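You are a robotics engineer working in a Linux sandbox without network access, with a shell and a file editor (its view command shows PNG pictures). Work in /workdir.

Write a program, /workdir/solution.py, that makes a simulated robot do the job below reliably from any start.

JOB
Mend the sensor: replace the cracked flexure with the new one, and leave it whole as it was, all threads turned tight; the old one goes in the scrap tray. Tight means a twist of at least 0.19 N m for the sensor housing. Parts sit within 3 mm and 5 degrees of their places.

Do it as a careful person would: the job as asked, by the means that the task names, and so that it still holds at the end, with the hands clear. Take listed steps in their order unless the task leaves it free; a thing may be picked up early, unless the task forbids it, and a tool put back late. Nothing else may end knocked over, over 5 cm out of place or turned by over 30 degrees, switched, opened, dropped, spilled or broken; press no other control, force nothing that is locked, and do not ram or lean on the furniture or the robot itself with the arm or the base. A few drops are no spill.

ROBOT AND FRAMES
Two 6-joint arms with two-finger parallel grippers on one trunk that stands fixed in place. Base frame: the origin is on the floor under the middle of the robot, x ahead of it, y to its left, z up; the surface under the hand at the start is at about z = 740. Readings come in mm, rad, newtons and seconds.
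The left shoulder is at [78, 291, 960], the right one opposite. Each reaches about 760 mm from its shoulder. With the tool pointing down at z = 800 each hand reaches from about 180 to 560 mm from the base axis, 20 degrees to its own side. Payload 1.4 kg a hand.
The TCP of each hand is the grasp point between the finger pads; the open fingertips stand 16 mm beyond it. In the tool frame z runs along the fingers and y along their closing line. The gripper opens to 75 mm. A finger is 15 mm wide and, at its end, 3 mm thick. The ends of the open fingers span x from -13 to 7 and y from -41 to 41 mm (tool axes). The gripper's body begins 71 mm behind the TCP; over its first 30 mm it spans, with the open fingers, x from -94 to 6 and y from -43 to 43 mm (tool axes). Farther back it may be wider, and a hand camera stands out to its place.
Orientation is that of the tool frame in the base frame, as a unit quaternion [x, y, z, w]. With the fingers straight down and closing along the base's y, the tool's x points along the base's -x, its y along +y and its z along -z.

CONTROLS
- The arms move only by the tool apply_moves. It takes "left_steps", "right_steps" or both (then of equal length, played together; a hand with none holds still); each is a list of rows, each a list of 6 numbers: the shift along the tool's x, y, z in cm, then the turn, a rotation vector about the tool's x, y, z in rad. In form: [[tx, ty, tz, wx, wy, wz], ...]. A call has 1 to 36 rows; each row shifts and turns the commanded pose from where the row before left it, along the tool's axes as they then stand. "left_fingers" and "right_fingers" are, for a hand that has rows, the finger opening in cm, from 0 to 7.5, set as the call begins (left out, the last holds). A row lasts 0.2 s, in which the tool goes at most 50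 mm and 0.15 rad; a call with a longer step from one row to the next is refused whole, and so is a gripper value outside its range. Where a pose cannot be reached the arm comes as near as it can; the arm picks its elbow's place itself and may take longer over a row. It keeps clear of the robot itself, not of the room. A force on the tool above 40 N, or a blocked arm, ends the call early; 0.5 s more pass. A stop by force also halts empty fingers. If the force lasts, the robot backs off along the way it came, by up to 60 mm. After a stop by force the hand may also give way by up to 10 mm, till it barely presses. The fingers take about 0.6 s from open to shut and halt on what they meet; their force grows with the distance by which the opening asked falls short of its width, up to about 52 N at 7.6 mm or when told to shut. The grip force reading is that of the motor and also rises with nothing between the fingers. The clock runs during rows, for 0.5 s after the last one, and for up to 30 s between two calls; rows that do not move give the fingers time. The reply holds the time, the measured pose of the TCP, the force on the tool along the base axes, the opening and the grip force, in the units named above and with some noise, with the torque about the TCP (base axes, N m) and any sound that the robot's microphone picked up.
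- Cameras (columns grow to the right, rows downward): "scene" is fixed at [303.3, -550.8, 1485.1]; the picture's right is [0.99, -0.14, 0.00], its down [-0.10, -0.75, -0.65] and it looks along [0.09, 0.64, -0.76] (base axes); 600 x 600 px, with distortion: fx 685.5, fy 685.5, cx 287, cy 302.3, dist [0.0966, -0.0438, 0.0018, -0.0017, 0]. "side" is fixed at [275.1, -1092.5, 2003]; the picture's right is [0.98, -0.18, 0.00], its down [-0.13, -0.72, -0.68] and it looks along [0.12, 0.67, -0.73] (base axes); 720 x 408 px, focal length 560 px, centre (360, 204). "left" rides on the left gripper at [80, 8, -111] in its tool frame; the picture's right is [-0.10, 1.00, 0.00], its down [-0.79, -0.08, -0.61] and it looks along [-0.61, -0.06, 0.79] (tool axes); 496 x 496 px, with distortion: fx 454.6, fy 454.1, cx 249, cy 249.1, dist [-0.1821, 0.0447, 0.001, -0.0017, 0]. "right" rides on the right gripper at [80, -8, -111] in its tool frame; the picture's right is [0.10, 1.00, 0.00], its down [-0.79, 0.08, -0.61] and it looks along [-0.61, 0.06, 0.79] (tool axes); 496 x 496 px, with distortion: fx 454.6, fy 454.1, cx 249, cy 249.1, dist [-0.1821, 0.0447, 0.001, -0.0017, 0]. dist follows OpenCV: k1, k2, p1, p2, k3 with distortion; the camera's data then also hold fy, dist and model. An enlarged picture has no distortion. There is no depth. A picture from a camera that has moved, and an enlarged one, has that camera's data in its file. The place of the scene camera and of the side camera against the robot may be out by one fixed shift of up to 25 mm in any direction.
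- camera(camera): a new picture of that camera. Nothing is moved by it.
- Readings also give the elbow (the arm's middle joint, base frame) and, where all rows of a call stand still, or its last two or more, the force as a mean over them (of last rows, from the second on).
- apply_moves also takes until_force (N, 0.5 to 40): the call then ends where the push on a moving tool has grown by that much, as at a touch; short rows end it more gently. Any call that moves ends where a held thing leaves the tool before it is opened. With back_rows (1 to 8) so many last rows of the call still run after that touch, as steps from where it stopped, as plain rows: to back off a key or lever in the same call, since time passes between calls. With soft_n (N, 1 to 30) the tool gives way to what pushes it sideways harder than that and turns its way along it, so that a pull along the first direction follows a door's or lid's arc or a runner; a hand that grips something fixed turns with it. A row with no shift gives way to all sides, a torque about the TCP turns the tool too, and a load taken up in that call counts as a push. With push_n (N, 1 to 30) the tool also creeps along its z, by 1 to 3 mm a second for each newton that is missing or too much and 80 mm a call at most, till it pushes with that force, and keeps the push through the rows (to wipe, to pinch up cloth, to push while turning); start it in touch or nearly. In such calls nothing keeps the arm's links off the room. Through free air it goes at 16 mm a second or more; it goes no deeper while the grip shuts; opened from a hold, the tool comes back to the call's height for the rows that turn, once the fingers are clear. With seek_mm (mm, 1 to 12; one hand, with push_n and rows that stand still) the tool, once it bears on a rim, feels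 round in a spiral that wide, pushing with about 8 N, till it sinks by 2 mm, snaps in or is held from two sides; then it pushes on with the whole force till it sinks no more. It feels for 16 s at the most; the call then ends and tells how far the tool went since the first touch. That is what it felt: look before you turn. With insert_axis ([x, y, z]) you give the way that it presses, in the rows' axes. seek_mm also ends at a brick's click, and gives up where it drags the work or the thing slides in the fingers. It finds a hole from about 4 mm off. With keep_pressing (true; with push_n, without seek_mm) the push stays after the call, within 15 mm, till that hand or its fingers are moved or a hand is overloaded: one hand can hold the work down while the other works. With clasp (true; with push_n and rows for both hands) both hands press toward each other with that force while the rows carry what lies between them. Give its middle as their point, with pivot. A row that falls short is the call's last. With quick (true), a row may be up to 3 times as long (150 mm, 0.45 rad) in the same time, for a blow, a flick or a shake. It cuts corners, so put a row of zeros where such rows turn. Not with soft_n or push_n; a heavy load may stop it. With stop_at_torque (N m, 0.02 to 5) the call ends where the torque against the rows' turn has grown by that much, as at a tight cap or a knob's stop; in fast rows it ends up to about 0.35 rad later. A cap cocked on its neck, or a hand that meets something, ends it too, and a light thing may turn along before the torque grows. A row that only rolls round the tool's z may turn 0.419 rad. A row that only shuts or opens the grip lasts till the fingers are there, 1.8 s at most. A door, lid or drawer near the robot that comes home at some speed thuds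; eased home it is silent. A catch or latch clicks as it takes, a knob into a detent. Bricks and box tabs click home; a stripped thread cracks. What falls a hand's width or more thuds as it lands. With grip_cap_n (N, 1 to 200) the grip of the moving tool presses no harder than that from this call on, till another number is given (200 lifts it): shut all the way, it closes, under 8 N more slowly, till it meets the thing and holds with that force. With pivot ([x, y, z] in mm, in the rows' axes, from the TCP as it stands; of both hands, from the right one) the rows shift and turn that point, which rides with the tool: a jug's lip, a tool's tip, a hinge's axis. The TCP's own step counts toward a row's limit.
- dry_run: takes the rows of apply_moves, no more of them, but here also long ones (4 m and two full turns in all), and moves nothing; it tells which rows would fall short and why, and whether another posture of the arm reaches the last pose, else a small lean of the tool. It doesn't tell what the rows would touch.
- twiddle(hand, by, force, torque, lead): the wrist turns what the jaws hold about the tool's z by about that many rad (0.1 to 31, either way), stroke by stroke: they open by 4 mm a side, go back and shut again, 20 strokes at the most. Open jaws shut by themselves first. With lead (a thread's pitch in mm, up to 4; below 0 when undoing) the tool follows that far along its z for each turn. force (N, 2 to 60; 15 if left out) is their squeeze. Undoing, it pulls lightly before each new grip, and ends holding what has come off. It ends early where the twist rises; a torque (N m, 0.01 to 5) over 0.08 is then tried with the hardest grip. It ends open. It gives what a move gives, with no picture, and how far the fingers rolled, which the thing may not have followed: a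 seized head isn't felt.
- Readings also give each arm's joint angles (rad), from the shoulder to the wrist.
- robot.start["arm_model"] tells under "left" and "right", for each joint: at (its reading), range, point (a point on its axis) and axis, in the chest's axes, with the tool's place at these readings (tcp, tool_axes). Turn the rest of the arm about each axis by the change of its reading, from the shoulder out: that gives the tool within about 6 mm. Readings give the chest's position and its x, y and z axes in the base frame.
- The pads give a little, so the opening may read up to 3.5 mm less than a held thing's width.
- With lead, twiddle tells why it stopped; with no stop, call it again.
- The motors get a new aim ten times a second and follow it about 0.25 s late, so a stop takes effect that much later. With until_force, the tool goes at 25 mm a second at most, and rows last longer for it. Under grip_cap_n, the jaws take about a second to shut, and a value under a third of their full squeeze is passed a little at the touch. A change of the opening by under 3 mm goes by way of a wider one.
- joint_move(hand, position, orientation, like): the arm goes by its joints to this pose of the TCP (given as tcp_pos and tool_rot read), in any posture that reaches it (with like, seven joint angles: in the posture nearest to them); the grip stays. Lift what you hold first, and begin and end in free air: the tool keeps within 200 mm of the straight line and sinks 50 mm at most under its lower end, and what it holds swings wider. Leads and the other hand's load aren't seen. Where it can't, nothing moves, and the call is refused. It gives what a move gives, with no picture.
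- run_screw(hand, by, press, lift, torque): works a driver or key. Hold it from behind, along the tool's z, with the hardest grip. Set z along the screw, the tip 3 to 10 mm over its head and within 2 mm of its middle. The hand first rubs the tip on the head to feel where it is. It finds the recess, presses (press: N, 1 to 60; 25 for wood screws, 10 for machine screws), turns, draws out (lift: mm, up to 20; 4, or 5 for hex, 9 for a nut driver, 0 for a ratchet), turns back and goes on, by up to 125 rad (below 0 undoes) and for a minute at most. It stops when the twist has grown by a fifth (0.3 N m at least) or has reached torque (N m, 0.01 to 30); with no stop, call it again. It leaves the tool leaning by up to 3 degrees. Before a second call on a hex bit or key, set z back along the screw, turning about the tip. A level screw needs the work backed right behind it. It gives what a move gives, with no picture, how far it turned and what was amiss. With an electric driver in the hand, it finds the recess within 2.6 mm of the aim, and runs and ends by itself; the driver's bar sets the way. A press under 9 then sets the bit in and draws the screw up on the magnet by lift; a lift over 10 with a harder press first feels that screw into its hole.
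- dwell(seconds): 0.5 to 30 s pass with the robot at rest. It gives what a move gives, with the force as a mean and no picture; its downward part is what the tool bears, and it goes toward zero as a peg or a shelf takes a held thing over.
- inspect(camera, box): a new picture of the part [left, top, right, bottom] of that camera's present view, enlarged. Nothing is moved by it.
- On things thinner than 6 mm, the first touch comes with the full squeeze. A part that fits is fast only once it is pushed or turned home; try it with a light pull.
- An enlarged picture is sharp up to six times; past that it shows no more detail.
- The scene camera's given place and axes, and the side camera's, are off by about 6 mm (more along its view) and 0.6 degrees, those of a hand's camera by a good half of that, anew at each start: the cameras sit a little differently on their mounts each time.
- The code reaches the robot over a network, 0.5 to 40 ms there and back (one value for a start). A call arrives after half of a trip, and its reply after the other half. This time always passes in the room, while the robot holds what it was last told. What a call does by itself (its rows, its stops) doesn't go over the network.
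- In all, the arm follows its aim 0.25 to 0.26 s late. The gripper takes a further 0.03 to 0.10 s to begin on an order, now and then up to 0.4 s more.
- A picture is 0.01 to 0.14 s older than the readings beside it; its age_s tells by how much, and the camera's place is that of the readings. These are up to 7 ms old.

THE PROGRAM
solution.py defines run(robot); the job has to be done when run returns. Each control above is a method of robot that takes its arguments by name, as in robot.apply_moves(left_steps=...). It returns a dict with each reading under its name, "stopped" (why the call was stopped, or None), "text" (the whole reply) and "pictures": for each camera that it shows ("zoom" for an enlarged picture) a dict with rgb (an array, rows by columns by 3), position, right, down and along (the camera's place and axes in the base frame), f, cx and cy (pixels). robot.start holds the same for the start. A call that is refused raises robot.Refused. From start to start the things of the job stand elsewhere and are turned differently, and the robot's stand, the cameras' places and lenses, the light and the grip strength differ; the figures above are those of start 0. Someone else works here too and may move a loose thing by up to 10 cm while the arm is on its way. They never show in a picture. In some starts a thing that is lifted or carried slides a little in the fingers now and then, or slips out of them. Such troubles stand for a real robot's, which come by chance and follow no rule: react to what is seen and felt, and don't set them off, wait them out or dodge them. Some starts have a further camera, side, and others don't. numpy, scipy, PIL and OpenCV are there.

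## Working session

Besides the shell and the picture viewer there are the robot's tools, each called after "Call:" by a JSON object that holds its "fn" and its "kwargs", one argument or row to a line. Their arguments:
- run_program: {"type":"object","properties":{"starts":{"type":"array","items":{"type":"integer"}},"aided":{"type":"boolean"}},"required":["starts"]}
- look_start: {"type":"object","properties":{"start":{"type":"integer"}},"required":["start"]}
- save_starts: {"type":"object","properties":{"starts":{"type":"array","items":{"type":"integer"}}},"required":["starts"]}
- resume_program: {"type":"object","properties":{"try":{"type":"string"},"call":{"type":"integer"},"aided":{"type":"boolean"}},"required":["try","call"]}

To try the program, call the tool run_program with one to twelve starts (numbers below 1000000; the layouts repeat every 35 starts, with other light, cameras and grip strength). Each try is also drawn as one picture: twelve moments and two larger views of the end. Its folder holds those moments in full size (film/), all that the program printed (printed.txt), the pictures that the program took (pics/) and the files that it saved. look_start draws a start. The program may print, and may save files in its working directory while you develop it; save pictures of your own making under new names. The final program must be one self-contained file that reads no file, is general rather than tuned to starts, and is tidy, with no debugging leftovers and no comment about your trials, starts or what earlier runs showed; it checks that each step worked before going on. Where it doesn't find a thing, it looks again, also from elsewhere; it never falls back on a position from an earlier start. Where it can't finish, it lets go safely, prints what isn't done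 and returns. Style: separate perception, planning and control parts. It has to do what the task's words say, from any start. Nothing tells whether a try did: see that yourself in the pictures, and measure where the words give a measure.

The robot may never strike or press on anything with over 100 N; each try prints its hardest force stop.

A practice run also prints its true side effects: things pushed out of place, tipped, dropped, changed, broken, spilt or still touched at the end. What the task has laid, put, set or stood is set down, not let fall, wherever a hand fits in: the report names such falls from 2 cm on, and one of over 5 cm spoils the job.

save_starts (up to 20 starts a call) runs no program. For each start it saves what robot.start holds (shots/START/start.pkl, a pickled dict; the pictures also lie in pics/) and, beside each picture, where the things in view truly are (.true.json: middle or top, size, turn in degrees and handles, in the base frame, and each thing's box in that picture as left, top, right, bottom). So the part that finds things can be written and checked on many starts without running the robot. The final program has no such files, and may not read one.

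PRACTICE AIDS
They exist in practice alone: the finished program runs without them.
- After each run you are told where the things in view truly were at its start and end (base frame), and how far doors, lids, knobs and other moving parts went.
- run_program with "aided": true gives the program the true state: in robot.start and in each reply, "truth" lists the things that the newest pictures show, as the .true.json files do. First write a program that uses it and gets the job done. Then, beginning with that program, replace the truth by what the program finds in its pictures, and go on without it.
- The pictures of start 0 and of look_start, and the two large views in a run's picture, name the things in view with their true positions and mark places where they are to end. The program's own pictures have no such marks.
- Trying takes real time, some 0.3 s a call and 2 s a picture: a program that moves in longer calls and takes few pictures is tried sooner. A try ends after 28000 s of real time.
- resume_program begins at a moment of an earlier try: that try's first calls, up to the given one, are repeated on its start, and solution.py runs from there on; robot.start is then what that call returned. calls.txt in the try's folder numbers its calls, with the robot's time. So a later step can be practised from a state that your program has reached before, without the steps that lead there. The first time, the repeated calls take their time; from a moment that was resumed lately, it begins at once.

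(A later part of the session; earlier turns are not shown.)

```bash
cd /workdir && cat src/c_vision.py
```

```text
# ====================================================================== perception

class View:
    """A picture with its lens; place is the camera's pose in the work frame."""

    def __init__(self, picture):
        self.rgb = np.asarray(picture["rgb"])
        self.size = np.array(self.rgb.shape[1::-1])
        axes = np.array([picture["right"], picture["down"], picture["along"]], float).T
        self.place = pose(picture["position"], rot(rotvec(axes)))
        self.focal = np.array([picture["f"], picture.get("fy", picture["f"])], float)
        self.centre = np.array([picture["cx"], picture["cy"]], float) - 0.5
        self.dist = np.array(picture.get("dist", [0] * 5), float)
        self.image = cv2.GaussianBlur(np.sqrt(self.rgb.astype(np.float32) / 255), (0, 0), 0.7)
        self.blocked = np.zeros(self.rgb.shape[:2], np.uint8)

    def pixels(self, Q):
        """Pixels of points in the camera's frame."""
        depth = np.maximum(Q[..., 2], 1e-3)
        x, y = Q[..., 0] / depth, Q[..., 1] / depth
        r = np.minimum(x * x + y * y, 1.2)
        k1, k2, p1, p2, k3 = self.dist
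        gain = 1 + r * (k1 + r * (k2 + r * k3))
        bent = [x * gain + 2 * p1 * x * y + p2 * (r + 2 * x * x), y * gain + p1 * (r + 2 * y * y) + 2 * p2 * x * y]
        return np.clip(np.stack(bent, -1) * self.focal + self.centre, -2e4, 2e4)

    def project(self, points):
        """Pixels of points in the work frame."""
        return self.pixels(apply(inv(self.place), points))

    def shows(self, uv):
        """Which pixels lie in the picture and are not blocked."""
        inside = (uv > 3).all(-1) & (uv < self.size - 4).all(-1)
        ij = np.clip(np.round(uv), 0, self.size - 1).astype(int)
        return inside & (self.blocked[ij[..., 1], ij[..., 0]] == 0)

    def block(self, points):
        """Rule out the part of the picture that a convex body with these corners covers."""
        cv2.fillConvexPoly(self.blocked, cv2.convexHull(self.project(points).astype(np.int32)), 1)

    def without(self, bodies):
        """The same view with these bodies blocked too, as far as they lie ahead of the camera."""
        view = copy.copy(self)
        view.blocked = self.blocked.copy()
        for points in bodies:
            if apply(inv(self.place), points)[:, 2].min() > 20:
                view.block(points)
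        return view

    def aim_at(self, z):
        """The point at height z in the middle of the picture's upper half."""
        way = self.place[:3, :3] @ [0, -0.15, 1]
        return self.place[:3, 3] + way * (z - self.place[2, 3]) / min(way[2], -0.5)

    def sample(self, uv):
        uv = uv.astype(np.float32)
        return cv2.remap(self.image, uv[..., 0], uv[..., 1], cv2.INTER_LINEAR, borderMode=cv2.BORDER_REPLICATE)

    def from_above(self, centre, half, step):
        """The level through centre, redrawn as seen from above: its points, their colours, which are seen."""
        ticks = np.arange(-(half // step), half // step + 1) * step
        points = np.stack(np.meshgrid(ticks, ticks, [0], indexing="ij"), -1)[:, :, 0] + np.asarray(centre, float)
        uv = self.project(points)
        return points, self.sample(uv), self.shows(uv)

    def edge_near(self, uv, normals, polarity, reach):
        """Distance along each normal to the best edge, and that edge's contrast."""
        count = int(np.ceil(reach * 2)) + 3
        steps = np.arange(-count, count + 1) * 0.5
        grid, along = uv[:, None] + steps[None, :, None] * normals[:, None], normals[:, None, ::-1] * [-1, 1]
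        profile = sum(self.sample(grid + a * along) for a in (-1.5, 0, 1.5)) / 3
        slope, steps = profile[:, 2:] - profile[:, :-2], steps[1:-1]
        size = np.where(slope.sum(2) * polarity[:, None] < 0, 0, np.linalg.norm(slope, axis=2) / np.sqrt(3))
        peak = np.zeros(size.shape, bool)
        peak[:, 1:-1] = (size[:, 1:-1] >= size[:, :-2]) & (size[:, 1:-1] > size[:, 2:])
        best = np.argmax(peak * size * np.exp(-(steps / reach) ** 2), 1).clip(1, len(steps) - 2)
        rows = np.arange(len(best))
        a, b, c = size[rows, best - 1], size[rows, best], size[rows, best + 1]
        between = np.clip(0.25 * (a - c) / np.minimum(a - 2 * b + c, -1e-9), -0.5, 0.5)
        return steps[best] + between, b * peak[rows, best]


# ---- edge models: each maps the eye, in the model's frame, to edge points, their outward
# normals and their polarity (1: brighter outside, 0: either)

def edge_set(groups):
    """Join groups of (points, normals, polarity, which of them count)."""
    return (np.vstack([P[keep] for P, _, _, keep in groups]), np.vstack([N[keep] for _, N, _, keep in groups]),
            np.concatenate([np.full(int(keep.sum()), float(sign)) for _, _, sign, keep in groups]))


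def round_model(solids, marks=(), screens=(), boxes=()):
    """Cylinders with marks on them; screens hide edges, boxes are dark against the table."""
    rims = {}
    for solid in solids:
        for z in solid.rims():
            rims.setdefault((round(solid.radius / 2 - 0.1), round(z)), round_mark(solid.radius - 0.05, z, solid.xy))
    level, out = joined([*rims.values(), *marks])

    def model(eye):
        P, N = joined([(level, across(level, out, eye)), *(solid.sides(eye) for solid in solids)])
        groups = [(P, N, 0, in_sight(P, eye, solids, -0.45) & in_sight(P, eye, screens, 0.2))]
        for box in boxes:
            P, N = box.outline(eye)
            others = [*solids, *screens, *(b for b in boxes if b is not box)]
            groups.append((P, N, 1, in_sight(P, eye, others, 1.5, np.inf)))
        return edge_set(groups)
    return model


def base_model(tower, unsure=()):
    """The base with the parts on it; the unsure ones only hide what lies behind them."""
    sure = [part for part in tower if part not in unsure]
    screens = [Cylinder(solid.radius + 1, solid.low, solid.high + 6) for solid in stacked(list(unsure), 0)[0]]
    solids, marks = stacked(sure, 0) if HOUSING not in unsure else ([], [])
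    return round_model([COLLAR, *([] if HOUSING in tower else PINS), *solids], marks, [BOSS, *screens], PLATE)


FINGER_EDGES = [((3.9, 0, 16), (-3.5, 0, 16), 5, (0, -1, 0)), ((-6.2, 0, 14.8), (-20.9, 0, -2.4), 16, (0, -1, 0)),
                ((6, 3.27, 12.9), (6, 7.3, -9.2), 12, (0, 1, 0)), ((5.6, 0.8, 16.2), (5.8, 1.8, 16.4), 3, (0, 0, 1))]
FINGER_HULLS = [[(7, -0.5, 17.5), (-6, -0.5, 17.5), (7, 3.6, 17.5), (7, 9, -13), (7, -0.5, -13), (-31, -0.5, -13)],
                [(7, 8.5, -11), (7, -0.5, -11), (-29, -0.5, -11), (7, 33, -62), (7, -0.5, -62), (-72, -0.5, -62)]]
PALM = [(x, y, z) for x in (-90, 8) for y in (-50, 50) for z in (-62, -70)]


def on_finger(points, gap, side):
    return (np.asarray(points, float) + [0, gap / 2, 0]) * [1, side, 1]


def finger_model(gap):
    def model(eye):
        groups = []
        for side, (a, b, count, out) in itertools.product((-1, 1), FINGER_EDGES):
            P = on_finger(np.linspace(a, b, count), gap, side)
            N = unit(np.cross(P[-1] - P[0], P - eye))
            groups.append((P, N * np.sign(N @ (np.array(out) * [1, side, 1]))[:, None], 1, np.ones(count, bool)))
        return edge_set(groups)
    return model


def block_gripper(view, tool, gap):
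    for side, hull in itertools.product((-1, 1), FINGER_HULLS):
        view.block(apply(tool, on_finger(hull, gap, side)))
    view.block(apply(tool, PALM))


# ---- fitting a model to a picture

def spread(*deviations):
    return np.diag(np.square(deviations))


class Fit:
    """Pose T of a model in the work frame, found by drawing its edges onto the picture's.

    The guess holds with the covariance doubt (three shifts, three turns about the point pivot,
    in the model's axes). share tells how many of the edges in view were found.
    """

    def __init__(self, view, model, guess, doubt, reaches, pivot=(0, 0, 0), start=np.zeros(6)):
        pivot, prior, camera = np.array(pivot, float), np.linalg.inv(doubt), inv(view.place)
        self.T, self.share, self.count, self.cov = self.stepped(guess, start, pivot), 0.0, 0, doubt
        slack = max(0.8, 0.33 * view.focal[0] / max(50.0, norm(apply(camera @ guess, pivot))))
        for reach in np.array(reaches) * slack / 0.8:
            P, uv, normals, polarity = self.edges(view, model)
            if len(P) < 12:
                return
            shift, contrast = view.edge_near(uv, normals, polarity, reach)
            found, trust = uv + shift[:, None] * normals, np.clip((contrast - 0.004) / 0.016, 0, 1)
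            for scale in np.maximum(reach * np.array([0.5, 0.4, 0.3]), 0.6 * slack):
                local = camera @ self.T
                Q = apply(local, P)
                uv = view.pixels(Q)
                miss = ((found - uv) * normals).sum(1)
                G = ((view.pixels(Q + 0.01 * local[:3, :3].T[:, None]) - uv) * normals).sum(2).T / 0.01
                J, weight = np.c_[G, np.cross(P - pivot, G)], trust / (1 + (miss / scale) ** 2) ** 2 / scale ** 2
                drift = inv(guess) @ self.T
                H = J.T @ (J * weight[:, None]) + prior
                pull = prior @ np.r_[apply(drift, pivot) - pivot, rotvec(drift[:3, :3])]
                self.T = self.stepped(self.T, np.linalg.solve(H, J.T @ (weight * miss) - pull), pivot)
        good = (np.abs(((found - view.project(apply(self.T, P))) * normals).sum(1)) < 1.3 * slack) & (trust > 0.15)
        self.points, self.good = P, good
        if pull @ doubt @ pull < 30:
            self.share, self.count, self.cov = good.mean(), int(good.sum()), np.linalg.inv(H)

    @staticmethod
    def stepped(T, step, pivot):
        return T @ pose(step[:3] + pivot, rot(step[3:])) @ pose(-pivot)

    def holds(self, share, count):
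        return self.share >= share and self.count >= count

    @property
    def merit(self):
        return self.count * self.share ** 2

    def edges(self, view, model):
        local = inv(view.place) @ self.T
        P, N, polarity = model(inv(local)[:3, 3])
        Q, M = apply(local, P), N @ local[:3, :3].T
        uv = view.pixels(Q)
        normals = unit(view.pixels(Q + 0.1 * unit(np.cross(M, Q))) - uv)[:, ::-1] * [1, -1]
        normals *= np.sign(((view.pixels(Q + 0.1 * M) - uv) * normals).sum(1))[:, None]
        seen = view.shows(uv) & (Q[:, 2] > 10)
        return P[seen], uv[seen], normals[seen], polarity[seen]


NARROW, WIDE = (4, 3, 2, 1.5, 1.5), (14, 10, 7, 5, 3, 2, 1.5, 1.5)


def best_of(fits):
    return max(fits, key=lambda fit: fit.merit, default=None)


def best_fit(view, model, guess, doubt, pivot=(0, 0, 0), tries=8, enough=0.85):
    """Fit from the guess and from poses scattered round it, until one explains the picture well."""
    rng = np.random.default_rng(0)
    best = best_of([Fit(view, model, guess, doubt, reaches, pivot) for reaches in (NARROW, WIDE)])
    for _ in range(tries):
        if best.share > enough:
            break
        start = 0.7 * rng.multivariate_normal(np.zeros(6), doubt)
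        best = best_of([best, Fit(view, model, guess, doubt, WIDE[1:], pivot, start)])
    return best


def fit_mount(view, mount, gap):
    """The tool as its own camera sees it, from the outline of the open fingers."""
    doubt, tool = spread(4, 4, 4, 0.003, 0.003, 0.003), view.place @ inv(mount)
    return best_of([Fit(view, finger_model(gap), tool, doubt, WIDE[2:], mount[:3, 3], np.r_[shift, 0, 0, 0])
                    for shift in itertools.product((-5, 0, 5), (-4, 0, 4), (-4, 4))])


# ---- colours

def hues(colours):
    """log(red / green) and log(blue / green)."""
    level = np.log(colours ** 2 + 0.008)
    return level[..., 0] - level[..., 1], level[..., 2] - level[..., 1]


def coloured(colours, name):
    red, blue = hues(colours)
    kinds = {"red": red > 0.65, "blue": (red < -0.2) & (blue > 0.1), "green": (red < -0.12) & (blue <= 0.1),
             "warm": (red > 0.12) & (red <= 0.65) & (blue < -0.38)}
    return kinds[name] if name in kinds else ~np.any(list(kinds.values()), 0)


def colour_share(view, points, name):
    uv = view.project(points)
    uv = uv[view.shows(uv)]
    return coloured(view.sample(uv[None])[0], name).mean() if len(uv) > 3 else np.nan


def colours_match(view, pile, T):
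    """Whether each part of the pile shows its colour, were the pile at T."""
    eye = apply(inv(T), view.place[:3, 3])
    for part in pile.parts:
        body = part.body.shifted(part.seat - pile.foot.seat)
        if part is STYLUS:
            points = circle(1.5, 8) + RUBY.centre + (part.seat - pile.foot.seat) * UP
        else:
            points = np.vstack([circle(body.radius, 60) + (body.low + body.high) / 2 * UP,
                                circle(body.radius - 2.5, 40 * part.pinned) + body.high * UP])
            points = points[in_sight(points, eye, pile.solids, -0.45)]
        if colour_share(view, apply(T, points), part.colour) < 0.35:
            return False
    return True


# ---- finding things from a rough idea of where they are

def peaks(score, count, spacing):
    """Indices of the highest, well separated values in a stack of maps."""
    top, found = score.max(0), []
    for _ in range(count):
        i, j = np.unravel_index(np.argmax(top), top.shape)
        found.append((int(np.argmax(score[:, i, j])), i, j, top[i, j]))
        top[max(0, i - spacing):i + spacing, max(0, j - spacing):j + spacing] = -np.inf
    return found


def match_outline(view, mark, centre, half, yaws=(0.0,), step=1.0, count=4):
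    """Places and yaws near centre at which the picture has edges like the level outline mark."""
    P, out = mark
    pad, bins = int(np.abs(P[:, :2]).max() * 1.42 / step) + 2, 12
    points, colours, seen = view.from_above(centre + P[0, 2] * UP, half + pad * step, step)
    slopes = np.stack([cv2.Sobel(colours, cv2.CV_32F, k, 1 - k) for k in (0, 1)], -1) / 8
    slopes = np.take_along_axis(slopes, np.linalg.norm(slopes, axis=3).argmax(2)[..., None, None], 2)[:, :, 0]
    size, angle = np.linalg.norm(slopes, axis=2), np.arctan2(slopes[..., 1], slopes[..., 0])
    size = size / (size + 0.012) * cv2.erode(seen.astype(np.uint8), np.ones((3, 3)))
    maps = [cv2.GaussianBlur((size * np.cos(2 * (angle - k * np.pi / bins))).astype(np.float32), (0, 0), 0.6)
            for k in range(bins)]
    maps = [(m + cv2.dilate(m, np.ones((3, 3)))) / 2 for m in maps]
    width = len(points) - 2 * pad
    score = np.zeros((len(yaws), width, width), np.float32)
    for k, yaw in enumerate(yaws):
        cells = np.round(P @ rot(yaw * UP).T / step).astype(int) + pad
        kinds = np.round((np.arctan2(out[:, 1], out[:, 0]) + yaw) * bins / np.pi).astype(int) % bins
        for (i, j, _), kind in zip(cells, kinds):
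            score[k] += maps[kind][i:i + width, j:j + width]
    return [(upright([*points[i + pad, j + pad, :2], centre[2]], yaws[k]), value / len(P))
            for k, i, j, value in peaks(score, count, int(6 / step) + 1) if value / len(P) > 0.08]


def match_patch(view, colour, size, z, centre, half, step=3.0):
    """Pose on the table of a rectangle of this colour near centre, and how well it matches."""
    points, colours, seen = view.from_above([*centre[:2], z], half + max(size), step)
    votes = np.where(coloured(colours, colour), 1, -1).astype(np.float32) * seen
    ticks = np.arange(-int(norm(size) / step) - 5, int(norm(size) / step) + 6) * step
    cells = np.stack(np.meshgrid(ticks, ticks, indexing="ij"), -1)
    yaws, score = np.arange(0, np.pi / 2 if size[0] == size[1] else np.pi, np.pi / 36), []
    for yaw in yaws:
        excess = (np.abs(cells @ rot(yaw * UP)[:2, :2]) - size).max(-1)
        kernel = np.where(excess < 0, 1, np.where(excess < 15, -1, 0)).astype(np.float32)
        score.append(cv2.filter2D(votes, -1, kernel / np.abs(kernel).sum(), borderType=cv2.BORDER_CONSTANT))
    k, i, j, value = peaks(np.array(score), 1, 1)[0]
    return upright([*points[i, j, :2], TABLE], yaws[k]), value


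def find_base(view, tower, yaws, unsure=()):
    """The sensor's base anywhere in the picture, though the camera's place is only roughly known."""
    points, colours, seen = view.from_above([*view.aim_at(TABLE)[:2], TABLE + 12], 380, 4.0)
    if not seen.any():
        return None
    light = colours.mean(2)
    dark = cv2.blur(((light < 0.8 * np.median(light[seen])) & seen).astype(np.float32), (25, 25))
    around = cv2.blur(((light < 0.8 * np.median(light[seen])) & seen).astype(np.float32), (45, 45))
    model, fits = base_model(tower, unsure), []
    for _, i, j, _ in peaks((dark - around)[None], 3, 20):
        found = [match for dz in (-14, 0, 14) for match in match_outline(
            view, polygon_mark(PLATE_OUTLINE, 8, 4), slid(view, points[i, j], TABLE + dz), 56, yaws, 2.0, 1)]
        for T, _ in sorted(found, key=lambda match: -match[1])[:2]:
            fits.append(best_fit(view, model, T, spread(6, 6, 10, 0.06, 0.06, 0.06), tries=5))
        if fits and best_of(fits).share > 0.8 and best_of(fits).count > 150:
            break
    return best_of(fits)


def slid(view, point, z):
    """The point at height z on the same line of sight."""
    eye = view.place[:3, 3]
    return eye + (point - eye) * (z - eye[2]) / (point[2] - eye[2])


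def fit_pile(view, pile, T, doubt, screens=(), tries=6):
    """Refine the pose T of a pile; the fit counts for nothing if the colours are wrong."""
    body = pile.foot.body
    fit = best_fit(view, round_model(pile.solids, pile.marks, screens), T, doubt, (body.low + body.high) / 2 * UP, tries)
    if not colours_match(view, pile, fit.T):
        fit.share = 0.0
    return fit


def find_pile(view, pile, centre, half, lean=0.03, screens=(), yaw=0.0):
    """A pile that stands within half of centre, its yaw given as near to yaw as its symmetry lets."""
    top = pile.parts[-1]
    face, rise = top.body, top.seat - pile.foot.seat
    rim = round_mark(face.radius - 0.2, face.high + rise)
    pattern = joined([rim, *((P + rise * UP, out) for P, out in top.marks)])
    yaws = yaw + np.arange(-12, 12) * np.pi / 24 if top.pinned else (yaw,)
    fits, doubt = [], spread(4, 4, 5, lean, lean, 0.1)
    for rough, _ in match_outline(view, rim if top.pinned else pattern, centre, half, count=3 if half < 60 else 8):
        for T, _ in match_outline(view, pattern, rough[:3, 3], 3, yaws, count=1):
            if colours_match(view, pile, T):
                turns = (0, wrap(yaw_of(T) + np.pi / 2 - yaw, np.pi) + yaw - yaw_of(T)) if top.pinned else (0,)
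                fits += [fit_pile(view, pile, spun(T, turn), doubt, screens, 2) for turn in turns]
        if fits and best_of(fits).share > 0.85:
            break
    return best_of(fits)


def fit_spares(view, T):
    """Refine the spares board's pose; the fit counts for nothing unless the socket shows at the right end."""
    model = round_model([SOCKET], [round_mark(SOCKET_BORE, SOCKET.high, SOCKET.xy)], boxes=[SPARES])
    fit = best_fit(view, model, T, spread(4, 4, 3, 0.015, 0.015, 0.05), np.r_[SOCKET.xy, SOCKET.high], 4, 0.78)
    if fit.share and (fit.good & (fit.points[:, 2] > SPARES.top + 2)).sum() < 25:
        fit.share = 0.0
    return fit


def fit_tray(view, T):
    """Refine the tray's pose by its outline against the table."""
    box = Box((-55, -55, 0), (55, 55, TRAY_WALL), 1.0)

    def model(eye):
        P, N = box.outline(eye)
        return edge_set([(P, N, 0, np.abs(P[:, :2]).min(1) < 44)])
    fit = best_fit(view, model, T, spread(5, 5, 3, 0.015, 0.015, 0.08), tries=5)
    if not colour_share(view, apply(fit.T, circle(42, 40) + TRAY_FLOOR * UP), "red") > 0.6:
        fit.share = 0.0
    return fit


def bare_table(view, centre, half, step):
    """Which cells of a grid round centre the picture shows as plain, empty table."""
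    _, colours, seen = view.from_above(centre, half, step)
    colours = cv2.GaussianBlur(colours, (0, 0), 0.6)
    (red, blue), light = hues(colours), np.log(colours.mean(2) + 1e-3)
    beige = seen & (red > 0.02) & (red < 0.4) & (blue < -0.08) & (blue > -0.42)
    if beige.sum() < 100:
        return beige & False
    alike = np.hypot(red - np.median(red[beige]), blue - np.median(blue[beige])) < 0.1
    smooth = cv2.morphologyEx(light, cv2.MORPH_GRADIENT, np.ones((3, 3))) < 0.08
    return seen & alike & smooth & (light > np.median(light[beige]) - 0.3)
```

```bash
cd /workdir && cat src/d_control.py src/e_planning.py
```

```text
# ========================================================================= control

class Hand:
    """One arm. Its poses are the motors' readings, corrected by what its camera has shown of the base.

    A Kalman filter holds that correction as offsets of the joints, of the tool and of the arm's
    foot, and a rest that only counts near the anchor, the reading at the last sighting.
    """

    SPREAD = np.repeat([0.03, 1.0, 0.004, 15.0, 0.02, 0.04, 1.0, 0.005], [6, 3, 3, 3, 2, 1, 3, 3])
    PLAY = spread(0.25, 0.25, 0.25, 0.0012, 0.0012, 0.0012)
    TOOL, FOOT, REST = slice(6, 12), slice(12, 18), slice(18, 24)

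    def __init__(self, robot, side):
        self.robot, self.side, self.chain = robot, side, Chain(robot.start, side)
        self.error, self.doubt = np.zeros(24), np.diag(self.SPREAD ** 2)
        self.read(robot.start)
        self.aim, self.anchor, self.trim = self.reading, self.reading, np.zeros(6)
        self.mount, self.mounts = inv(self.reading) @ View(robot.start["pictures"][side]).place, []
        self.sightings = 0
        self.load = self.held = None

    def read(self, reply):
        def value(name):
            return np.array(reply[f"{self.side}_{name}"], float)
        self.reading = pose(value("tcp_pos"), Rotation.from_quat(value("tool_rot")).as_matrix())
        self.joints, self.twist = value("joint angles")[self.chain.used], value("torque")[2]
        self.gap = float(value("finger_gap"))
        self.reply = reply  #D

    # ---- where the tool truly is

    def nearness(self, readings):
        shift = np.linalg.norm(readings[:, :3, 3] - self.anchor[:3, 3], axis=1)
        turn = np.linalg.norm(rotvec(readings[:, :3, :3] @ self.anchor[:3, :3].T), axis=1)
        return np.exp(-(shift / 150) ** 2 - (turn / 0.7) ** 2)

    def terms(self, joints, readings):
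        """How each entry of the filter displaces the tool."""
        return np.concatenate([self.chain.sensitivity(joints), self.nearness(readings)[:, None, None] * np.eye(6)], 2)

    @property
    def pose(self):
        return displaced(self.reading, self.terms(self.joints[None], self.reading[None])[0] @ self.error)

    @property
    def trunk(self):
        """The pose of the robot's own frame in the work frame."""
        shift, yaw = self.error[self.FOOT][:3], self.error[self.FOOT][5]
        return upright(shift + MIDDLE, yaw) @ pose(-MIDDLE)

    def as_read(self, poses):
        """The readings at which the tool is truly at these poses, and the joints' margin there."""
        readings, (joints, miss) = poses, self.chain.inverse(poses)
        for _ in range(2):
            readings = displaced(poses, -self.terms(joints, readings) @ self.error)
            joints, miss = self.chain.inverse(readings, joints)
        return readings, self.chain.margin(joints) - miss / 20

    def carried_over(self):
        """The filter's state and doubt with the anchor moved here, and how that state displaces the tool."""
        keep, fresh = np.ones(24), np.zeros(24)
        keep[self.REST] = self.nearness(self.reading[None])[0]
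        fresh[self.REST] = (1 - keep[self.REST] ** 2) * self.SPREAD[self.REST] ** 2
        terms = np.c_[self.chain.sensitivity(self.joints[None])[0], np.eye(6)]
        return self.error * keep, self.doubt * np.outer(keep, keep) + np.diag(fresh), terms

    def pose_doubt(self):
        _, doubt, terms = self.carried_over()
        return terms @ doubt @ terms.T + self.PLAY

    def learn(self, T, noise):
        """Take in that the tool is now truly at T, give or take the covariance noise."""
        miss, (error, doubt, terms) = offset(self.pose, T), self.carried_over()
        surprise = miss @ np.linalg.solve(self.pose_doubt() + noise, miss)
        note('  learn', self.side, miss * DEG, 'surprise', surprise, 'noise', np.sqrt(np.diag(noise)) * DEG)  #D
        doubt[self.REST, self.REST] += np.diag(self.SPREAD[self.REST] ** 2) * np.clip(surprise / 15 - 1, 0, 10)
        gain = doubt @ terms.T @ np.linalg.inv(terms @ doubt @ terms.T + self.PLAY + noise)
        self.error, self.doubt, self.anchor = error + gain @ miss, doubt - gain @ terms @ doubt, self.reading
        self.sightings += 1

    def remount(self, mount):
        """Take in a measure of where the camera sits on the tool; the camera's own pose stays as it is."""
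        self.mounts.append(mount)
        mean = displaced(self.mount, np.median([offset(self.mount, m) for m in self.mounts], 0))
        if self.sightings:
            self.error[self.TOOL] += offset(np.eye(4), self.mount @ inv(mean))
        self.mount = mean

    def look(self, picture=None):
        view = View(picture or self.robot.camera(camera=self.side)["pictures"][self.side])
        view.place = self.pose @ self.mount
        if self.gap > 73 and len(self.mounts) < 7:
            fingers = fit_mount(view, self.mount, self.gap)
            note('  mount', self.side, fingers.share, (inv(fingers.T) @ view.place)[:3, 3])  #D
            if fingers.share > 0.75:
                self.remount(inv(fingers.T) @ view.place)
                view.place = self.pose @ self.mount
        block_gripper(view, self.pose, self.gap)
        return view

    # ---- moving

    def rows(self, start, aims):
        steps = [inv(last) @ aim for last, aim in zip([start, *aims], aims)]
        return {f"{self.side}_steps": [np.r_[step[:3, 3] / 10, rotvec(step[:3, :3])].tolist() for step in steps]}

    def play(self, aims, gap=None, **options):
        """Go through aims (poses as read). Tells whether the force or the twist asked for ended the way."""
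        aims = [step for last, aim in zip([self.aim, *aims], aims) for step in line(last, aim, 45, 0.145)]
        if gap is not None:
            options[f"{self.side}_fingers"] = float(np.clip(gap, 0, 75)) / 10
        for first in range(0, len(aims), 36):
            start, part = self.aim, aims[first:first + 36]
            reply = self.robot.apply_moves(**self.rows(start, part), **options)
            self.read(reply)
            self.aim, stopped = part[-1], reply.get("stopped")
            trace(self, part, options)  #D
            if stopped and "row's line" in stopped:
                self.aim = min([start, *line(start, self.aim, 0.25)], key=lambda T: norm(offset(T, self.reading)[:3]))
            elif stopped or norm(offset(self.aim, self.reading)[:3]) > 15:
                self.aim = self.reading
                if "amount asked" not in (stopped or ""):
                    raise Trouble(f"the {self.side} hand was stopped: {stopped or 'it fell short'}")
            if stopped:
                return True
        return False

    def aims(self, poses):
        return list(displaced(self.as_read(np.array(poses))[0], self.trim))

    def follow(self, poses, **options):
        aims = self.aims(poses)
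        return self.play([*aims, aims[-1]], **options)

    def go(self, T, pace=15.0, **options):
        aim = self.aims([T])[0]
        return self.play([*line(self.aim, aim, pace), aim], **options)

    def can_follow(self, poses):
        aims = self.aims(poses[::-1][::len(poses) // 36 + 1][::-1])
        try:
            reply = self.robot.dry_run(**self.rows(self.aim, aims))
        except self.robot.Refused:
            return False
        if reply.get(f"{self.side} hand would fall short"): note('  DRY', reply['text'][:300])  #D
        return not reply.get(f"{self.side} hand would fall short")

    def start_afresh(self):
        """Drop the trim, and trust the reading if the command has drifted away from it."""
        lag, self.trim = offset(self.reading, self.aim), np.zeros(6)
        if norm(lag[:3]) > 6 or norm(lag[3:]) > 0.025:
            self.aim = self.reading

    def make_up(self):
        """Add to later aims the lag that the joints' friction now causes, other than in height."""
        limit = np.array([6, 6, 0, 0.04, 0.04, 0.04])
        self.trim = np.clip(offset(self.reading, self.aim), -limit, limit)

    def settle(self, T, within=0.7, height=True):
        """Work the tool to T against the joints' friction."""
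        for _ in range(3):
            miss = offset(self.pose, T) * [1, 1, height, 1, 1, 1]
            if norm(miss[:2]) < within and abs(miss[2]) < within and norm(miss[3:]) < 0.015:
                break
            self.play([displaced(self.aim, miss)] * 2)
        self.make_up()

    def shift(self, dz, pace=10.0, **options):
        """Go straight up or down from where the tool is."""
        here, there = self.as_read(np.array([self.pose, raised(self.pose, dz)]))[0]
        aim = displaced(self.aim, offset(here, there))
        return self.play([*line(self.aim, aim, pace), aim], **options)

    def open(self, gap):
        self.play([self.aim] * 3, gap)

    def close(self, force):
        self.play([self.aim] * 5, 0, grip_cap_n=force)


# ======================================================================== planning

PINCH, WRIST = np.array([-1.0, 0, 11]), np.array([-44.0, 0, -240])
FINGERTIP = [(-4, 0, 16.3), (5.8, 0, 16.3)]
FAR, NEAR = 70.0, 28.0  # how far back from a grasp the hand stops to look
YAWS, PITCHES = np.arange(36) * np.pi / 18, (-0.2, 0.0, 0.2, 0.35, 0.55)
HOPELESS = 100.0
TRUNK = [Box((-300, -450, 0), (162, 450, 840)), *(Cylinder(62, 0, 2000, (60, side * 300)) for side in (-1, 1))]


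def hand_shape(gap):
    """The hand as points in the tool's frame, each with the radius of the matter round it."""
    z = np.array([16.3, 10, 3, -10, -22, -35, -48, -62])
    back, thick = np.interp(-z, [-16.3, 10, 62], [-4, -27, -72]), np.interp(-z, [-16.3, 10, 62], [3.3, 7.5, 33])
    finger = np.vstack([np.c_[0 * z + 6, 0 * z, z], np.c_[0 * z + 6, thick, z], np.c_[back, 0 * z, z],
                        np.c_[back / 2, thick / 2, z]])
    shape = [(*point, 0) for side in (-1, 1) for point in on_finger(finger, gap, side)]
    shape += [(x, y, -82, 15) for x in (-80, -55, -30, -5) for y in (-55, -28, 0, 28, 55)]
    shape += [(80, 0, -111, 35), (30, 0, -125, 30), (-44, 0, -150, 45), (-44, 0, -220, 45)]
    return np.array(shape)


def load_shape(hand):
    if hand.load is None:
        return np.zeros((0, 4))
    points = apply(hand.held, np.vstack([hand.load.hull(), np.zeros(3)]))
    return np.c_[points, np.zeros(len(points))]


def spread_over(poses, shape):
    return shape[:, :3] @ poses[:, :3, :3].transpose(0, 2, 1) + poses[:, None, :3, 3]


def headroom(poses, shape, things, margins):
    """How far a shape at each pose could sink before it comes, by each margin, too near a thing or meets the table."""
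    points = spread_over(poses, shape)
    low = points[..., 2] - shape[:, 3]
    room = np.tile(low.min(1) - TABLE, (len(margins), 1))
    for T, solids in things:
        local = apply(inv(T), points)
        for solid in solids:
            beside, over = solid.beside(local) - shape[:, 3], low - T[2, 3] - solid.top
            room = np.minimum(room, [np.where(beside < margin, over, np.inf).min(1) for margin in margins])
    return room


def grasp_of(part, yaw, pitch):
    """The tool's pose in the frame of a part that it holds."""
    T = tool_pose((0, 0, 0), yaw, pitch)
    return pose([*-apply(T, PINCH)[:2], part.tip - apply(T, FINGERTIP)[:, 2].min()]) @ T


class Site:
    """A place for a pile: its pose T there, and how deep it slides in. price makes a site less welcome."""

    def __init__(self, kind, T, depth=0.0, price=0.0):
        self.kind, self.T, self.depth, self.price = kind, T, depth, price


class Bench:
    """What is known of the table and the things on it."""

    STEP, HALF = 5.0, 420.0

    def __init__(self, base):
        self.base, self.tower, self.piles = base, list(AS_FOUND), [Pile([NEW], None)]
        self.tray = self.spares = None
        self.unscrewed, self.tight = 0.0, True  # the housing: its turn from the tight seat, and whether that was felt
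        ticks = np.arange(-self.HALF, self.HALF + 1, self.STEP)
        self.cells = np.stack(np.meshgrid(ticks, ticks, [0], indexing="ij"), -1)[:, :, 0] + base[:3, 3]
        self.bare = np.zeros(self.cells.shape[:2], bool)

    def pile_of(self, part):
        return next((pile for pile in self.piles if part in pile.parts), None)

    def seat(self, part):
        """Where a part goes on the base; the housing only gets to the start of its thread."""
        height = part.seat + THREAD_LENGTH * (part is HOUSING)
        mouth = HOUSING.seat + HOUSING.height if part is STYLUS else PIN_TOP
        return Site("base", raised(self.base, height), mouth - height)

    def site(self, kind):
        if kind == "tray":
            return Site(kind, raised(self.tray, TRAY_FLOOR), TRAY_WALL - TRAY_FLOOR)
        return Site(kind, self.spares @ pose([*SOCKET.xy, SOCKET.low]), SOCKET.high - SOCKET.low)

    def things(self, but=None):
        """Poses and solids of all that is known to stand on the table."""
        things = [(self.base, [*PLATE, COLLAR, BOSS, *PINS, *stacked(self.tower, 0)[0]])]
        for T, solids in ((self.tray, TRAY), (self.spares, [SPARES, SOCKET])):
            if T is not None:
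                things.append((T, solids))
        for pile in self.piles:
            if pile is not but and pile.T is not None:
                hull, middle = apply(pile.T, pile.hull()), apply(pile.T, pile.height / 2 * UP) * [1, 1, 0]
                radius = np.linalg.norm((hull - middle)[:, :2], axis=1).max()
                things.append((pose(middle), [Cylinder(radius, 0, hull[:, 2].max())]))
        return things

    def beside_things(self):
        return np.min([solid.beside(apply(inv(T), self.cells)) for T, solids in self.things() for solid in solids], 0)

    def room_in(self, cells):
        return cv2.distanceTransform(cells.astype(np.uint8), cv2.DIST_L2, 5) * self.STEP

    def strangeness(self, points):
        """How much of each row of points hangs low over cells that show neither bare table nor a known thing."""
        room = self.room_in(self.bare | (self.beside_things() < 14))
        ij = np.clip(np.round((points - self.cells[0, 0])[..., :2] / self.STEP), 0, len(room) - 1).astype(int)
        return ((room[ij[..., 0], ij[..., 1]] < 8) * np.exp((TABLE - points[..., 2]) / 25)).sum(1)

    def free_spots(self, count=5):
        """Roomy spots on the table near the base."""
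        room = np.minimum(self.room_in(self.bare), self.beside_things() - 8)
        away = np.linalg.norm(self.cells - self.base[:3, 3], axis=2)
        price = away / 100 + np.maximum(62 - room, 0) / 8 + np.maximum(255 - self.cells[..., 0], 0) / 25
        price += np.maximum(self.cells[..., 0] - self.base[0, 3], 0) / 100 + HOPELESS * (room < 34)
        return [Site("table", pose(self.cells[i, j]), price=-value)
                for _, i, j, value in peaks(-price[None], count, 9) if -value < HOPELESS]


class Planner:
    """Chooses hands, grasps, viewpoints and ways."""

    def __init__(self, hands, bench=None):
        self.hands, self.bench, self.failed = hands, bench, []

    def home(self, hand):
        return tool_pose([275, 0.9 * hand.chain.shoulder[1], 975], 0.0)

    def things(self, hand, but=None):
        idle = [Cylinder(70, 0, 2000, self.home(other)[:2, 3]) for other in self.hands if other is not hand]
        return [(hand.trunk, TRUNK + idle), *(self.bench.things(but) if self.bench else [])]

    def strain(self, hand, poses, shape, but=None, clear=1.2):
        """What speaks against each pose: joints near their limits, things near the hand, failures nearby."""
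        readings, margin = hand.as_read(poses)
        strain = np.where(margin < 0.06, HOPELESS, 12 * np.maximum(0.35 - margin, 0) ** 1.5)
        kept = strain < HOPELESS
        if kept.any():
            tight = headroom(poses[kept], shape, self.things(hand, but), (3, 8, 15)) < clear
            against = headroom(readings[kept], shape[shape[:, 3] > 0], [(np.eye(4), TRUNK)], (0,))[0] < 0
            strain[kept] += [HOPELESS, 2, 0.7] @ tight + HOPELESS * against
        for side, T in self.failed:
            if side == hand.side:
                turn = np.linalg.norm(rotvec(poses[:, :3, :3] @ T[:3, :3].T), axis=1)
                strain += 5 * np.exp(-(np.linalg.norm(poses[:, :3, 3] - T[:3, 3], axis=1) / 90) ** 2 - (turn / 0.3) ** 2)
        return strain

    def cost(self, hand, tools, pile, depth):
        """The cost of working on a pile with the tool at each of these poses, coming and going included."""
        shape = hand_shape(pile.opening)
        cost = self.strain(hand, tools, shape, pile)
        for stations in (backed(tools, FAR), raised(tools, depth + 25)):
            kept = cost < HOPELESS
            if kept.any():
                cost[kept] = np.maximum(cost[kept], self.strain(hand, stations[kept], shape, pile))
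        return cost + 0.5 * self.bench.strangeness(spread_over(tools, shape))

    def choose_grasp(self, pile, sites, hands, busy):
        """The hand and the grasp that serve best both to take the pile and to bring it to one of the sites."""
        grasps = np.array([grasp_of(pile.foot, yaw, pitch) for pitch in PITCHES for yaw in YAWS])
        liking, best = 3 * np.abs(np.array(PITCHES) - 0.25)[:, None], (HOPELESS, None, None)
        for hand in hands:
            take = self.cost(hand, pile.T @ grasps, pile, pile.depth).reshape(len(PITCHES), -1) + liking
            for site in sites if take.min() < best[0] else ():
                bring = self.cost(hand, site.T @ grasps, pile, site.depth).reshape(take.shape) + site.price
                if site.kind == "base" and pile.foot.pinned:
                    bring = np.minimum(bring, np.roll(bring, len(YAWS) // 2, 1))
                else:
                    bring = bring.min(1, keepdims=True)
                total = (take + bring).ravel() + 2.0 * (hand is not busy)
                best = min(best, (total.min(), hand, grasps[total.argmin()]), key=lambda choice: choice[0])
        note('grasp', pile.name, best[0], best[1] and best[1].side)  #D
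        return best[1:]

    def choose_site(self, hand, sites, yaw=None):
        """The site for what the hand holds, and by how much the pile is to be turned in it."""
        pile, best = hand.load, (HOPELESS, None, None)
        for site in sites:
            turns = (0, np.pi) if site.kind == "base" and pile.foot.pinned else YAWS
            tools = np.array([spun(site.T, turn) for turn in turns]) @ inv(hand.held)
            cost = self.cost(hand, tools, pile, site.depth) + site.price
            cost += 0.3 * np.abs(wrap(yaw_of(tools) - (yaw_of(hand.pose) if yaw is None else yaw)))
            best = min(best, (cost.min(), site, turns[cost.argmin()]), key=lambda choice: choice[0])
        note('site', pile.name, best[0], best[1] and (best[1].kind, best[1].T[:3, 3], best[2]))  #D
        return best[1:]

    def choose_arc(self, hands, busy):
        """The hand, the pitch and the widest range of yaws for turning the housing."""
        seat, pile, best = self.bench.seat(HOUSING), Pile([HOUSING], None), (0.0, None, 0.0, 0.0, 0.0)
        for hand, pitch in itertools.product(hands, PITCHES[1:4]):
            yaws = hand.chain.bearing(seat.T[:3, 3]) + np.arange(-24, 25) * 0.1
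            tools = pose(seat.T[:3, 3]) @ np.array([grasp_of(HOUSING, yaw, pitch) for yaw in yaws])
            cost = self.cost(hand, tools, pile, seat.depth)
            for good, run in itertools.groupby(range(len(yaws)), lambda k: cost[k] < min(cost.min() + 1.3, HOPELESS)):
                run = list(run)
                worth = (min(len(run), 36) - 3 * cost[run].mean() - 8 * abs(pitch - 0.2) - 6 * (hand is not busy))
                if good and len(run) > 12 and worth + HOPELESS > best[0]:
                    spare = max(0, len(run) - 36) * 0.05
                    best = (worth + HOPELESS, hand, pitch, yaws[run[0]] + spare, yaws[run[-1]] - spare)
        if best[1] is None:
            raise Trouble("no hand has room to turn the housing")
        note('arc', best[0], best[1].side, *best[2:])  #D
        return best[1:]

    def viewpoint(self, hand, target, distance, swing=0.0, pitch=0.15):
        """A tool pose that has the target ahead of the fingers, turned by about swing from the arm's bearing."""
        ahead = apply(hand.mount, distance * unit(np.array([0.28, -0.34, 1] if hand.load else [0, -0.22, 1])))
        options = np.array(list(itertools.product(np.arange(-6, 7) * 0.3, (-0.5, -0.3, -0.1, 0.05, 0.2, 0.35, 0.5))))
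        bearing = hand.chain.bearing(target)
        poses = np.array([tool_pose(target, bearing + yaw, lean) for yaw, lean in options]) @ pose(-ahead)
        cost = self.strain(hand, poses, np.vstack([hand_shape(75), load_shape(hand)]), clear=20 if hand.load else 35)
        cost += np.abs(options[:, 0] - swing) + 3 * np.abs(options[:, 1] - pitch)
        cost += [20 * ~in_sight(target[None], eye, TRUNK, 10)[0] for eye in (poses @ hand.mount)[:, :3, 3]]
        return poses[cost.argmin()], cost.min()

    def routes(self, hand, goal):
        """Ways to the goal, the most direct first. A load stays as low as the things under it allow."""
        start, loaded = hand.pose, hand.load is not None
        pace, beside, over = (16, 18, 14) if loaded else (30, 28, 25)
        shape = np.vstack([hand_shape(hand.gap), load_shape(hand)])
        middle = (start[:3, 3] + goal[:3, 3]) / 2
        middle[0], middle[2] = np.clip(middle[0], 300, 400), max(middle[2], 860)
        via, routes = tool_pose(middle, hand.chain.bearing(middle), 0.25), []
        for stops, pivot in itertools.product(([start, goal], [start, via, goal]), (np.zeros(3), WRIST)):
            poses = np.array([T for A, B in zip(stops, stops[1:]) for T in sweep(hand, A, B, pivot, pace)])
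            if loaded and len(stops) == 2:
                poses[1:-1, 2, 3] = min(start[2, 3], goal[2, 3])
            robot, *others = self.things(hand)
            room = np.minimum(headroom(poses, shape, [robot], (2,))[0] + 8, headroom(poses, shape, others, (beside,))[0])
            z = poses[:, 2, 3] + np.maximum(over - room, 0)
            steps = np.abs(np.arange(len(z)) - np.arange(len(z))[:, None])
            poses[:, 2, 3] = (z - 1.5 * pace * np.maximum(steps - 1, 0)).max(1)
            way = [*line(start, poses[0], pace), *poses, *line(poses[-1], goal, pace)]
            margin = hand.as_read(np.array(way[1:]))[1].min() if z.max() < 1100 else -np.inf
            routes.append((min(margin, 0.05) - len(way) * 1e-5, way))
        return [way for margin, way in sorted(routes, key=lambda route: -route[0]) if margin > -0.1]


def sweep(hand, A, B, pivot, pace):
    """Poses from A to B: the tool's point pivot goes straight, and the wrist turns the way round that it can."""
    bearings = [hand.chain.bearing(T[:3, 3]) for T in (A, B)]
    yaws = [bearing + wrap(yaw_of(T) - bearing) for T, bearing in zip((A, B), bearings)]
    A, B = (pose(apply(T, pivot), rot(-yaw * UP) @ T[:3, :3]) for T, yaw in zip((A, B), yaws))
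    way, turn = offset(A, B), yaws[1] - yaws[0]
    count = int(max(1, norm(way[:3]) / pace, np.hypot(turn, norm(way[3:])) / 0.12)) + 1
    return [displaced(displaced(A, way * s), np.r_[0, 0, 0, 0, 0, yaws[0] + turn * s]) @ pose(-pivot)
            for s in np.linspace(0, 1, count + 1)]
```

```bash
cd /workdir && cat src/f_scout.py
```

```text
# ================================================================= moving and looking

class Worker:
    """Moves one hand at a time about the bench and keeps the bench up to date with what it sees."""

    def __init__(self, robot):
        self.robot, self.hands = robot, [Hand(robot, side) for side in ("left", "right")]
        self.planner, self.bench = Planner(self.hands), None
        self.busy, self.clues, self.last_seen = None, {}, None

    def travel(self, hand, goal, gap=None, then=()):
        """Bring the hand to goal, provided that it could go on through the poses then."""
        hand.start_afresh()
        for way in self.planner.routes(hand, goal)[:3]:
            if hand.can_follow([*way, *then]):
                hand.follow(way, gap=gap)
                return
        self.planner.failed.append((hand.side, goal))
        raise Moved(f"the {hand.side} hand has no way to where it should go")

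    def rest(self, hand):
        if apart(hand.pose, self.planner.home(hand)) > 40 or hand.pose[2, 3] < 950:
            self.travel(hand, self.planner.home(hand))

    def use(self, hand):
        """Make room for this hand, and let it learn its errors if it is new to the work."""
        for other in self.hands:
            if other is not hand:
                self.rest(other)
        self.busy = hand
        for swing, pitch in ((0.0, 0.3), (0.9, 0.1), (-0.9, 0.1), (0.4, 0.0), (-0.4, 0.4)):
            if self.bench and hand.sightings < 4:
                self.look_from(hand, self.bench.base[:3, 3] + 25 * UP, 270, swing, pitch)

    # ---- one picture

    def sight(self, hand, unsure=(), picture=None):
        """A picture, with the hand's pose and its hold on its load brought up to date from it."""
        view, fits = hand.look(picture), []
        keep(view, 'sight', tool=hand.pose, held=hand.held, load=hand.load and [p.name for p in hand.load.parts], base=self.bench.base, tower=[p.name for p in self.bench.tower], gap=hand.gap)  #D
        if hand.load:
            fits.append(self.measure_hold(hand, view))  #D
            self.measure_hold(hand, view)  #F
            show(view, 'held', *fits)  #D
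            view = view.without([apply(hand.pose @ hand.held, solid.hull(1.5)) for solid in hand.load.solids])
        self.register(hand, view.without(self.hulls()), unsure)
        view.place = hand.pose @ hand.mount
        if hand.sightings:
            self.bench.bare |= bare_table(view, self.bench.base[:3, 3], Bench.HALF, Bench.STEP)
        return view

    def hulls(self, but=None):
        return [apply(pile.T, solid.hull(2)) for pile in self.bench.piles if pile.T is not None and pile is not but
                for solid in pile.solids]

    def register(self, hand, view, unsure):
        """Correct the hand's pose by the base, if that is in view."""
        base, tool, model = self.bench.base, hand.pose, base_model(self.bench.tower, unsure)
        if view.shows(view.project(apply(base, model(apply(inv(base), view.place[:3, 3]))[0]))).sum() < 60:
            show(view, 'nobase')  #D
            return
        axes = np.kron(np.eye(2), base[:3, :3])
        doubt = 4 * axes.T @ hand.pose_doubt() @ axes
        fit = best_fit(view, model, base, doubt, apply(inv(base), tool[:3, 3]), enough=0.72)
        if hand.sightings < 3 and not fit.holds(0.7, 130):
            fit = find_base(view, self.bench.tower, yaw_of(base) + np.array([-0.12, 0, 0.12]), unsure)
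            if not (fit and fit.holds(0.65, 120)):
                show(view, 'basemiss', fit)  #D
                return
            fit = Fit(view, model, fit.T, doubt, NARROW, apply(inv(fit.T), tool[:3, 3]))
        note('  base', fit.share, fit.count); show(view, 'base', fit)  #D
        if fit.holds(0.58, 50):
            hand.learn(base @ inv(fit.T) @ tool, 9 * axes @ fit.cov @ axes.T)

    def measure_hold(self, hand, view):
        pile, guess = hand.load, hand.pose @ hand.held
        closing = hand.held[1, :3]
        axes = np.kron(np.eye(2), rot(np.arctan2(-closing[0], closing[1]) * UP))
        fit = fit_pile(view, pile, guess, axes @ spread(0.4, 0.3, 1.5, 0.008, 0.02, 0.03) @ axes.T, tries=1)
        if fit.share < 0.75:
            slipped = fit_pile(view, pile, guess, axes @ spread(4, 1.5, 6, 0.04, 0.15, 0.15) @ axes.T, tries=12)
            fit = slipped if slipped.merit > 1.2 * fit.merit else fit
        note('  hold', pile.name, fit.share, fit.count, offset(hand.held, inv(hand.pose) @ fit.T) * DEG)  #D
        if not fit.holds(0.5, 40):
            show(view, 'holdmiss', fit); keep(view, 'holdmiss', guess=guess, parts=[p.name for p in pile.parts])  #D
            raise Trouble(f"the {pile.name} is not seen in the fingers")
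        hand.held = inv(hand.pose) @ fit.T
        return fit  #D

    def observe(self, view, pile, reach=0.0):
        """Bring the pile's pose up to date; it may have been moved by up to reach. Tells whether it was seen."""
        view, guess = view.without(self.hulls(pile)), pile.T
        screens = [Cylinder(SOCKET.radius, 0, pile.depth)] if pile.foot is STYLUS and pile.depth else []
        fit = fit_pile(view, pile, guess, spread(3, 3, 2.5, 0.02, 0.02, 0.08), screens, 3)
        if pile.foot in (OLD, NEW) and not pile.depth:
            fit = best_of([fit, fit_pile(view, pile, spun(fit.T, np.pi / 2), spread(1, 1, 1, 0.02, 0.02, 0.03), tries=0)])
        if fit.share < 0.72:
            fit = best_of([fit, fit_pile(view, pile, guess, spread(5, 5, 5, 0.12, 0.12, 0.15), screens, 12)])
        if reach and not fit.holds(0.6, 40):
            fit = find_pile(view, pile, np.r_[guess[:2, 3], TABLE + 2], reach, 0.1, yaw=yaw_of(guess)) or fit
        note('  observe', pile.name, fit.share, fit.count, offset(guess, fit.T) * DEG, truth_of(self.robot, pile, fit.T))  #D
        show(view, 'observe', fit)  #D
        if fit.holds(0.6, 40):
            pile.T = fit.T
        else: keep(view, 'obsmiss', guess=guess, parts=[p.name for p in pile.parts])  #D
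        return fit.holds(0.6, 40)

    def observe_site(self, view, kind):
        """Bring the pose of the tray or the spares board up to date. Tells whether it was seen."""
        bench = self.bench
        fit = (fit_tray if kind == "tray" else fit_spares)(view.without(self.hulls()), getattr(bench, kind))
        note('  site', kind, fit.share, fit.count, offset(getattr(bench, kind), fit.T) * DEG); show(view, kind, fit)  #D
        if fit.holds(0.6, 35):
            setattr(bench, kind, levelled(fit.T, [*SOCKET.xy, SOCKET.high] if kind == "spares" else [0, 0, 0]))
        return fit.holds(0.6, 35)

    # ---- searching

    def find_sensor(self):
        """Pin the work frame to the sensor's base."""
        def base_in(hand, picture=None):
            view = hand.look(picture)
            fit = find_base(view, AS_FOUND, np.arange(24) * np.pi / 24)
            note('find base', hand.side, fit and (fit.share, fit.count, fit.T[:3, 3])); show(view, 'find', fit)  #D
            return [np.r_[fit.T[:2, 3], wrap(yaw_of(fit.T), np.pi)]] if fit and fit.holds(0.65, 120) else []

        pictures = [(hand, self.robot.start["pictures"][hand.side]) for hand in self.hands]
        found = [place for hand, picture in pictures for place in base_in(hand, picture)]
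        for y, x, hand in itertools.product((40, 180, -100), (400, 500, 300), self.hands):
            if found:
                break
            self.use(hand)
            if self.reach_viewpoint(hand, np.array([x, y, TABLE]), 370):
                found, pictures = base_in(hand), []
        if not found:
            raise Trouble("the sensor was not found")
        x, y, _ = np.mean(found, 0)
        yaw = found[0][2] + np.mean([wrap(place[2] - found[0][2], np.pi) for place in found])
        self.bench = self.planner.bench = Bench(upright([x, y, TABLE], yaw))
        for hand, picture in pictures:
            self.gather(hand, self.sight(hand, picture=picture))

    def reach_viewpoint(self, hand, target, distance, swing=0.0, pitch=0.15):
        goal, cost = self.planner.viewpoint(hand, target, distance, swing, pitch)
        note('viewpoint', hand.side, target, cost, goal[:3, 3])  #D
        try:
            if cost < HOPELESS:
                self.travel(hand, goal, None if hand.load else 75)
        except Moved:
            return False
        return cost < HOPELESS

    def look_from(self, hand, target, distance, swing=0.0, pitch=0.15):
        """Look at a place and note clues to all that is missing."""
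        if self.reach_viewpoint(hand, target, distance, swing, pitch):
            view = self.sight(hand)
            self.gather(hand, view)
            return view

    def look_at(self, target, distance, swing=0.0, pitch=0.15):
        """The same with the hand that is best placed for it; a hand that holds something stays in use."""
        hands = [hand for hand in self.hands if hand.load] or self.hands
        hand = min(hands, key=lambda h: self.planner.viewpoint(h, target, distance, swing, pitch)[1] + 3 * (h is not self.busy))
        self.use(hand)
        return self.look_from(hand, target, distance, swing, pitch)

    def missing(self):
        return [*(pile for pile in self.bench.piles if pile.T is None),
                *(kind for kind in ("tray", "spares") if getattr(self.bench, kind) is None)]

    def gather(self, hand, view):
        """Note where missing things seem to be."""
        if not hand.sightings:
            return
        middle, tower = view.aim_at(TABLE), apply(self.bench.base, Cylinder(30, 12, 82).hull())
        for thing in self.missing():
            if thing == "tray":
                T, score = match_patch(view, "red", (55, 55), TABLE + 12, middle, 260)
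            elif thing == "spares":
                T, score = match_patch(view, "green", SPARES.high[:2], TABLE + SPARES.top, middle, 260)
            else:
                fit = find_pile(view.without([tower, *self.hulls()]), thing, middle + 2 * UP, 260, 0.1)
                T, score = (fit.T, fit.share - 0.15) if fit and fit.count > 30 else (None, 0)
                show(view, 'clue', fit)  #D
            note('  clue', getattr(thing, 'name', thing), score, None if T is None else T[:3, 3])  #D
            if score > 0.25:
                self.clues.setdefault(thing, []).append((score, T))

    def confirm(self, thing, T, swing):
        """Take a closer look at a clue."""
        bench, is_pile = self.bench, isinstance(thing, Pile)
        view = self.look_at(T[:3, 3], 210 if is_pile else 270, swing)
        if view is None:
            return
        if is_pile:
            thing.T = T
            if not self.observe(view, thing, 40):
                thing.T = None
        elif thing == "tray":
            bench.tray = match_patch(view, "red", (55, 55), TABLE + 12, T[:3, 3], 70)[0]
            if not self.observe_site(view, "tray"):
                bench.tray = None
        else:
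            board, score = match_patch(view, "green", SPARES.high[:2], TABLE + SPARES.top, T[:3, 3], 70)
            fit = best_of([fit_spares(view.without(self.hulls()), spun(board, turn)) for turn in (0, np.pi)])
            note('  board', score, board[:3, 3], 'socket', fit.share, fit.count, fit.T[:3, 3]); show(view, 'socket', fit)  #D
            if score > 0.3 and fit.holds(0.6, 70):
                bench.spares = levelled(fit.T, [*SOCKET.xy, SOCKET.high])

    def follow_clues(self, swing, least):
        for thing in self.missing():
            for _ in range(3):
                clues = sorted(self.clues.pop(thing, []), key=lambda clue: -clue[0])
                if thing not in self.missing() or not clues or clues[0][0] < least:
                    self.clues[thing] = clues if thing in self.missing() else []
                    break
                self.confirm(thing, clues[0][1], swing)
                self.clues[thing] = [clue for clue in self.clues.get(thing, []) + clues if apart(clue[1], clues[0][1]) > 30]

    def search(self, first=()):
        """Look round, at the places first before all others, until nothing is missing."""
        around = [(-130, 0), (-90, -190), (-90, 190), (70, -170), (70, 170), (110, 0), (-190, -230), (-190, 230)]
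        places = [*first, *(self.bench.base[:3, 3] + [x, y, 0] for x, y in around)]
        for swing, distance in ((0.0, 340), (0.8, 280), (-0.8, 280)):
            for place in places:
                self.follow_clues(swing, 0.42)
                if not self.missing():
                    return
                self.look_at(np.r_[max(place[0], 230), place[1], TABLE], distance, swing)
            self.follow_clues(swing, 0.0)
        if self.missing():
            raise Trouble("not found: " + ", ".join(getattr(thing, "name", thing) for thing in self.missing()))
```

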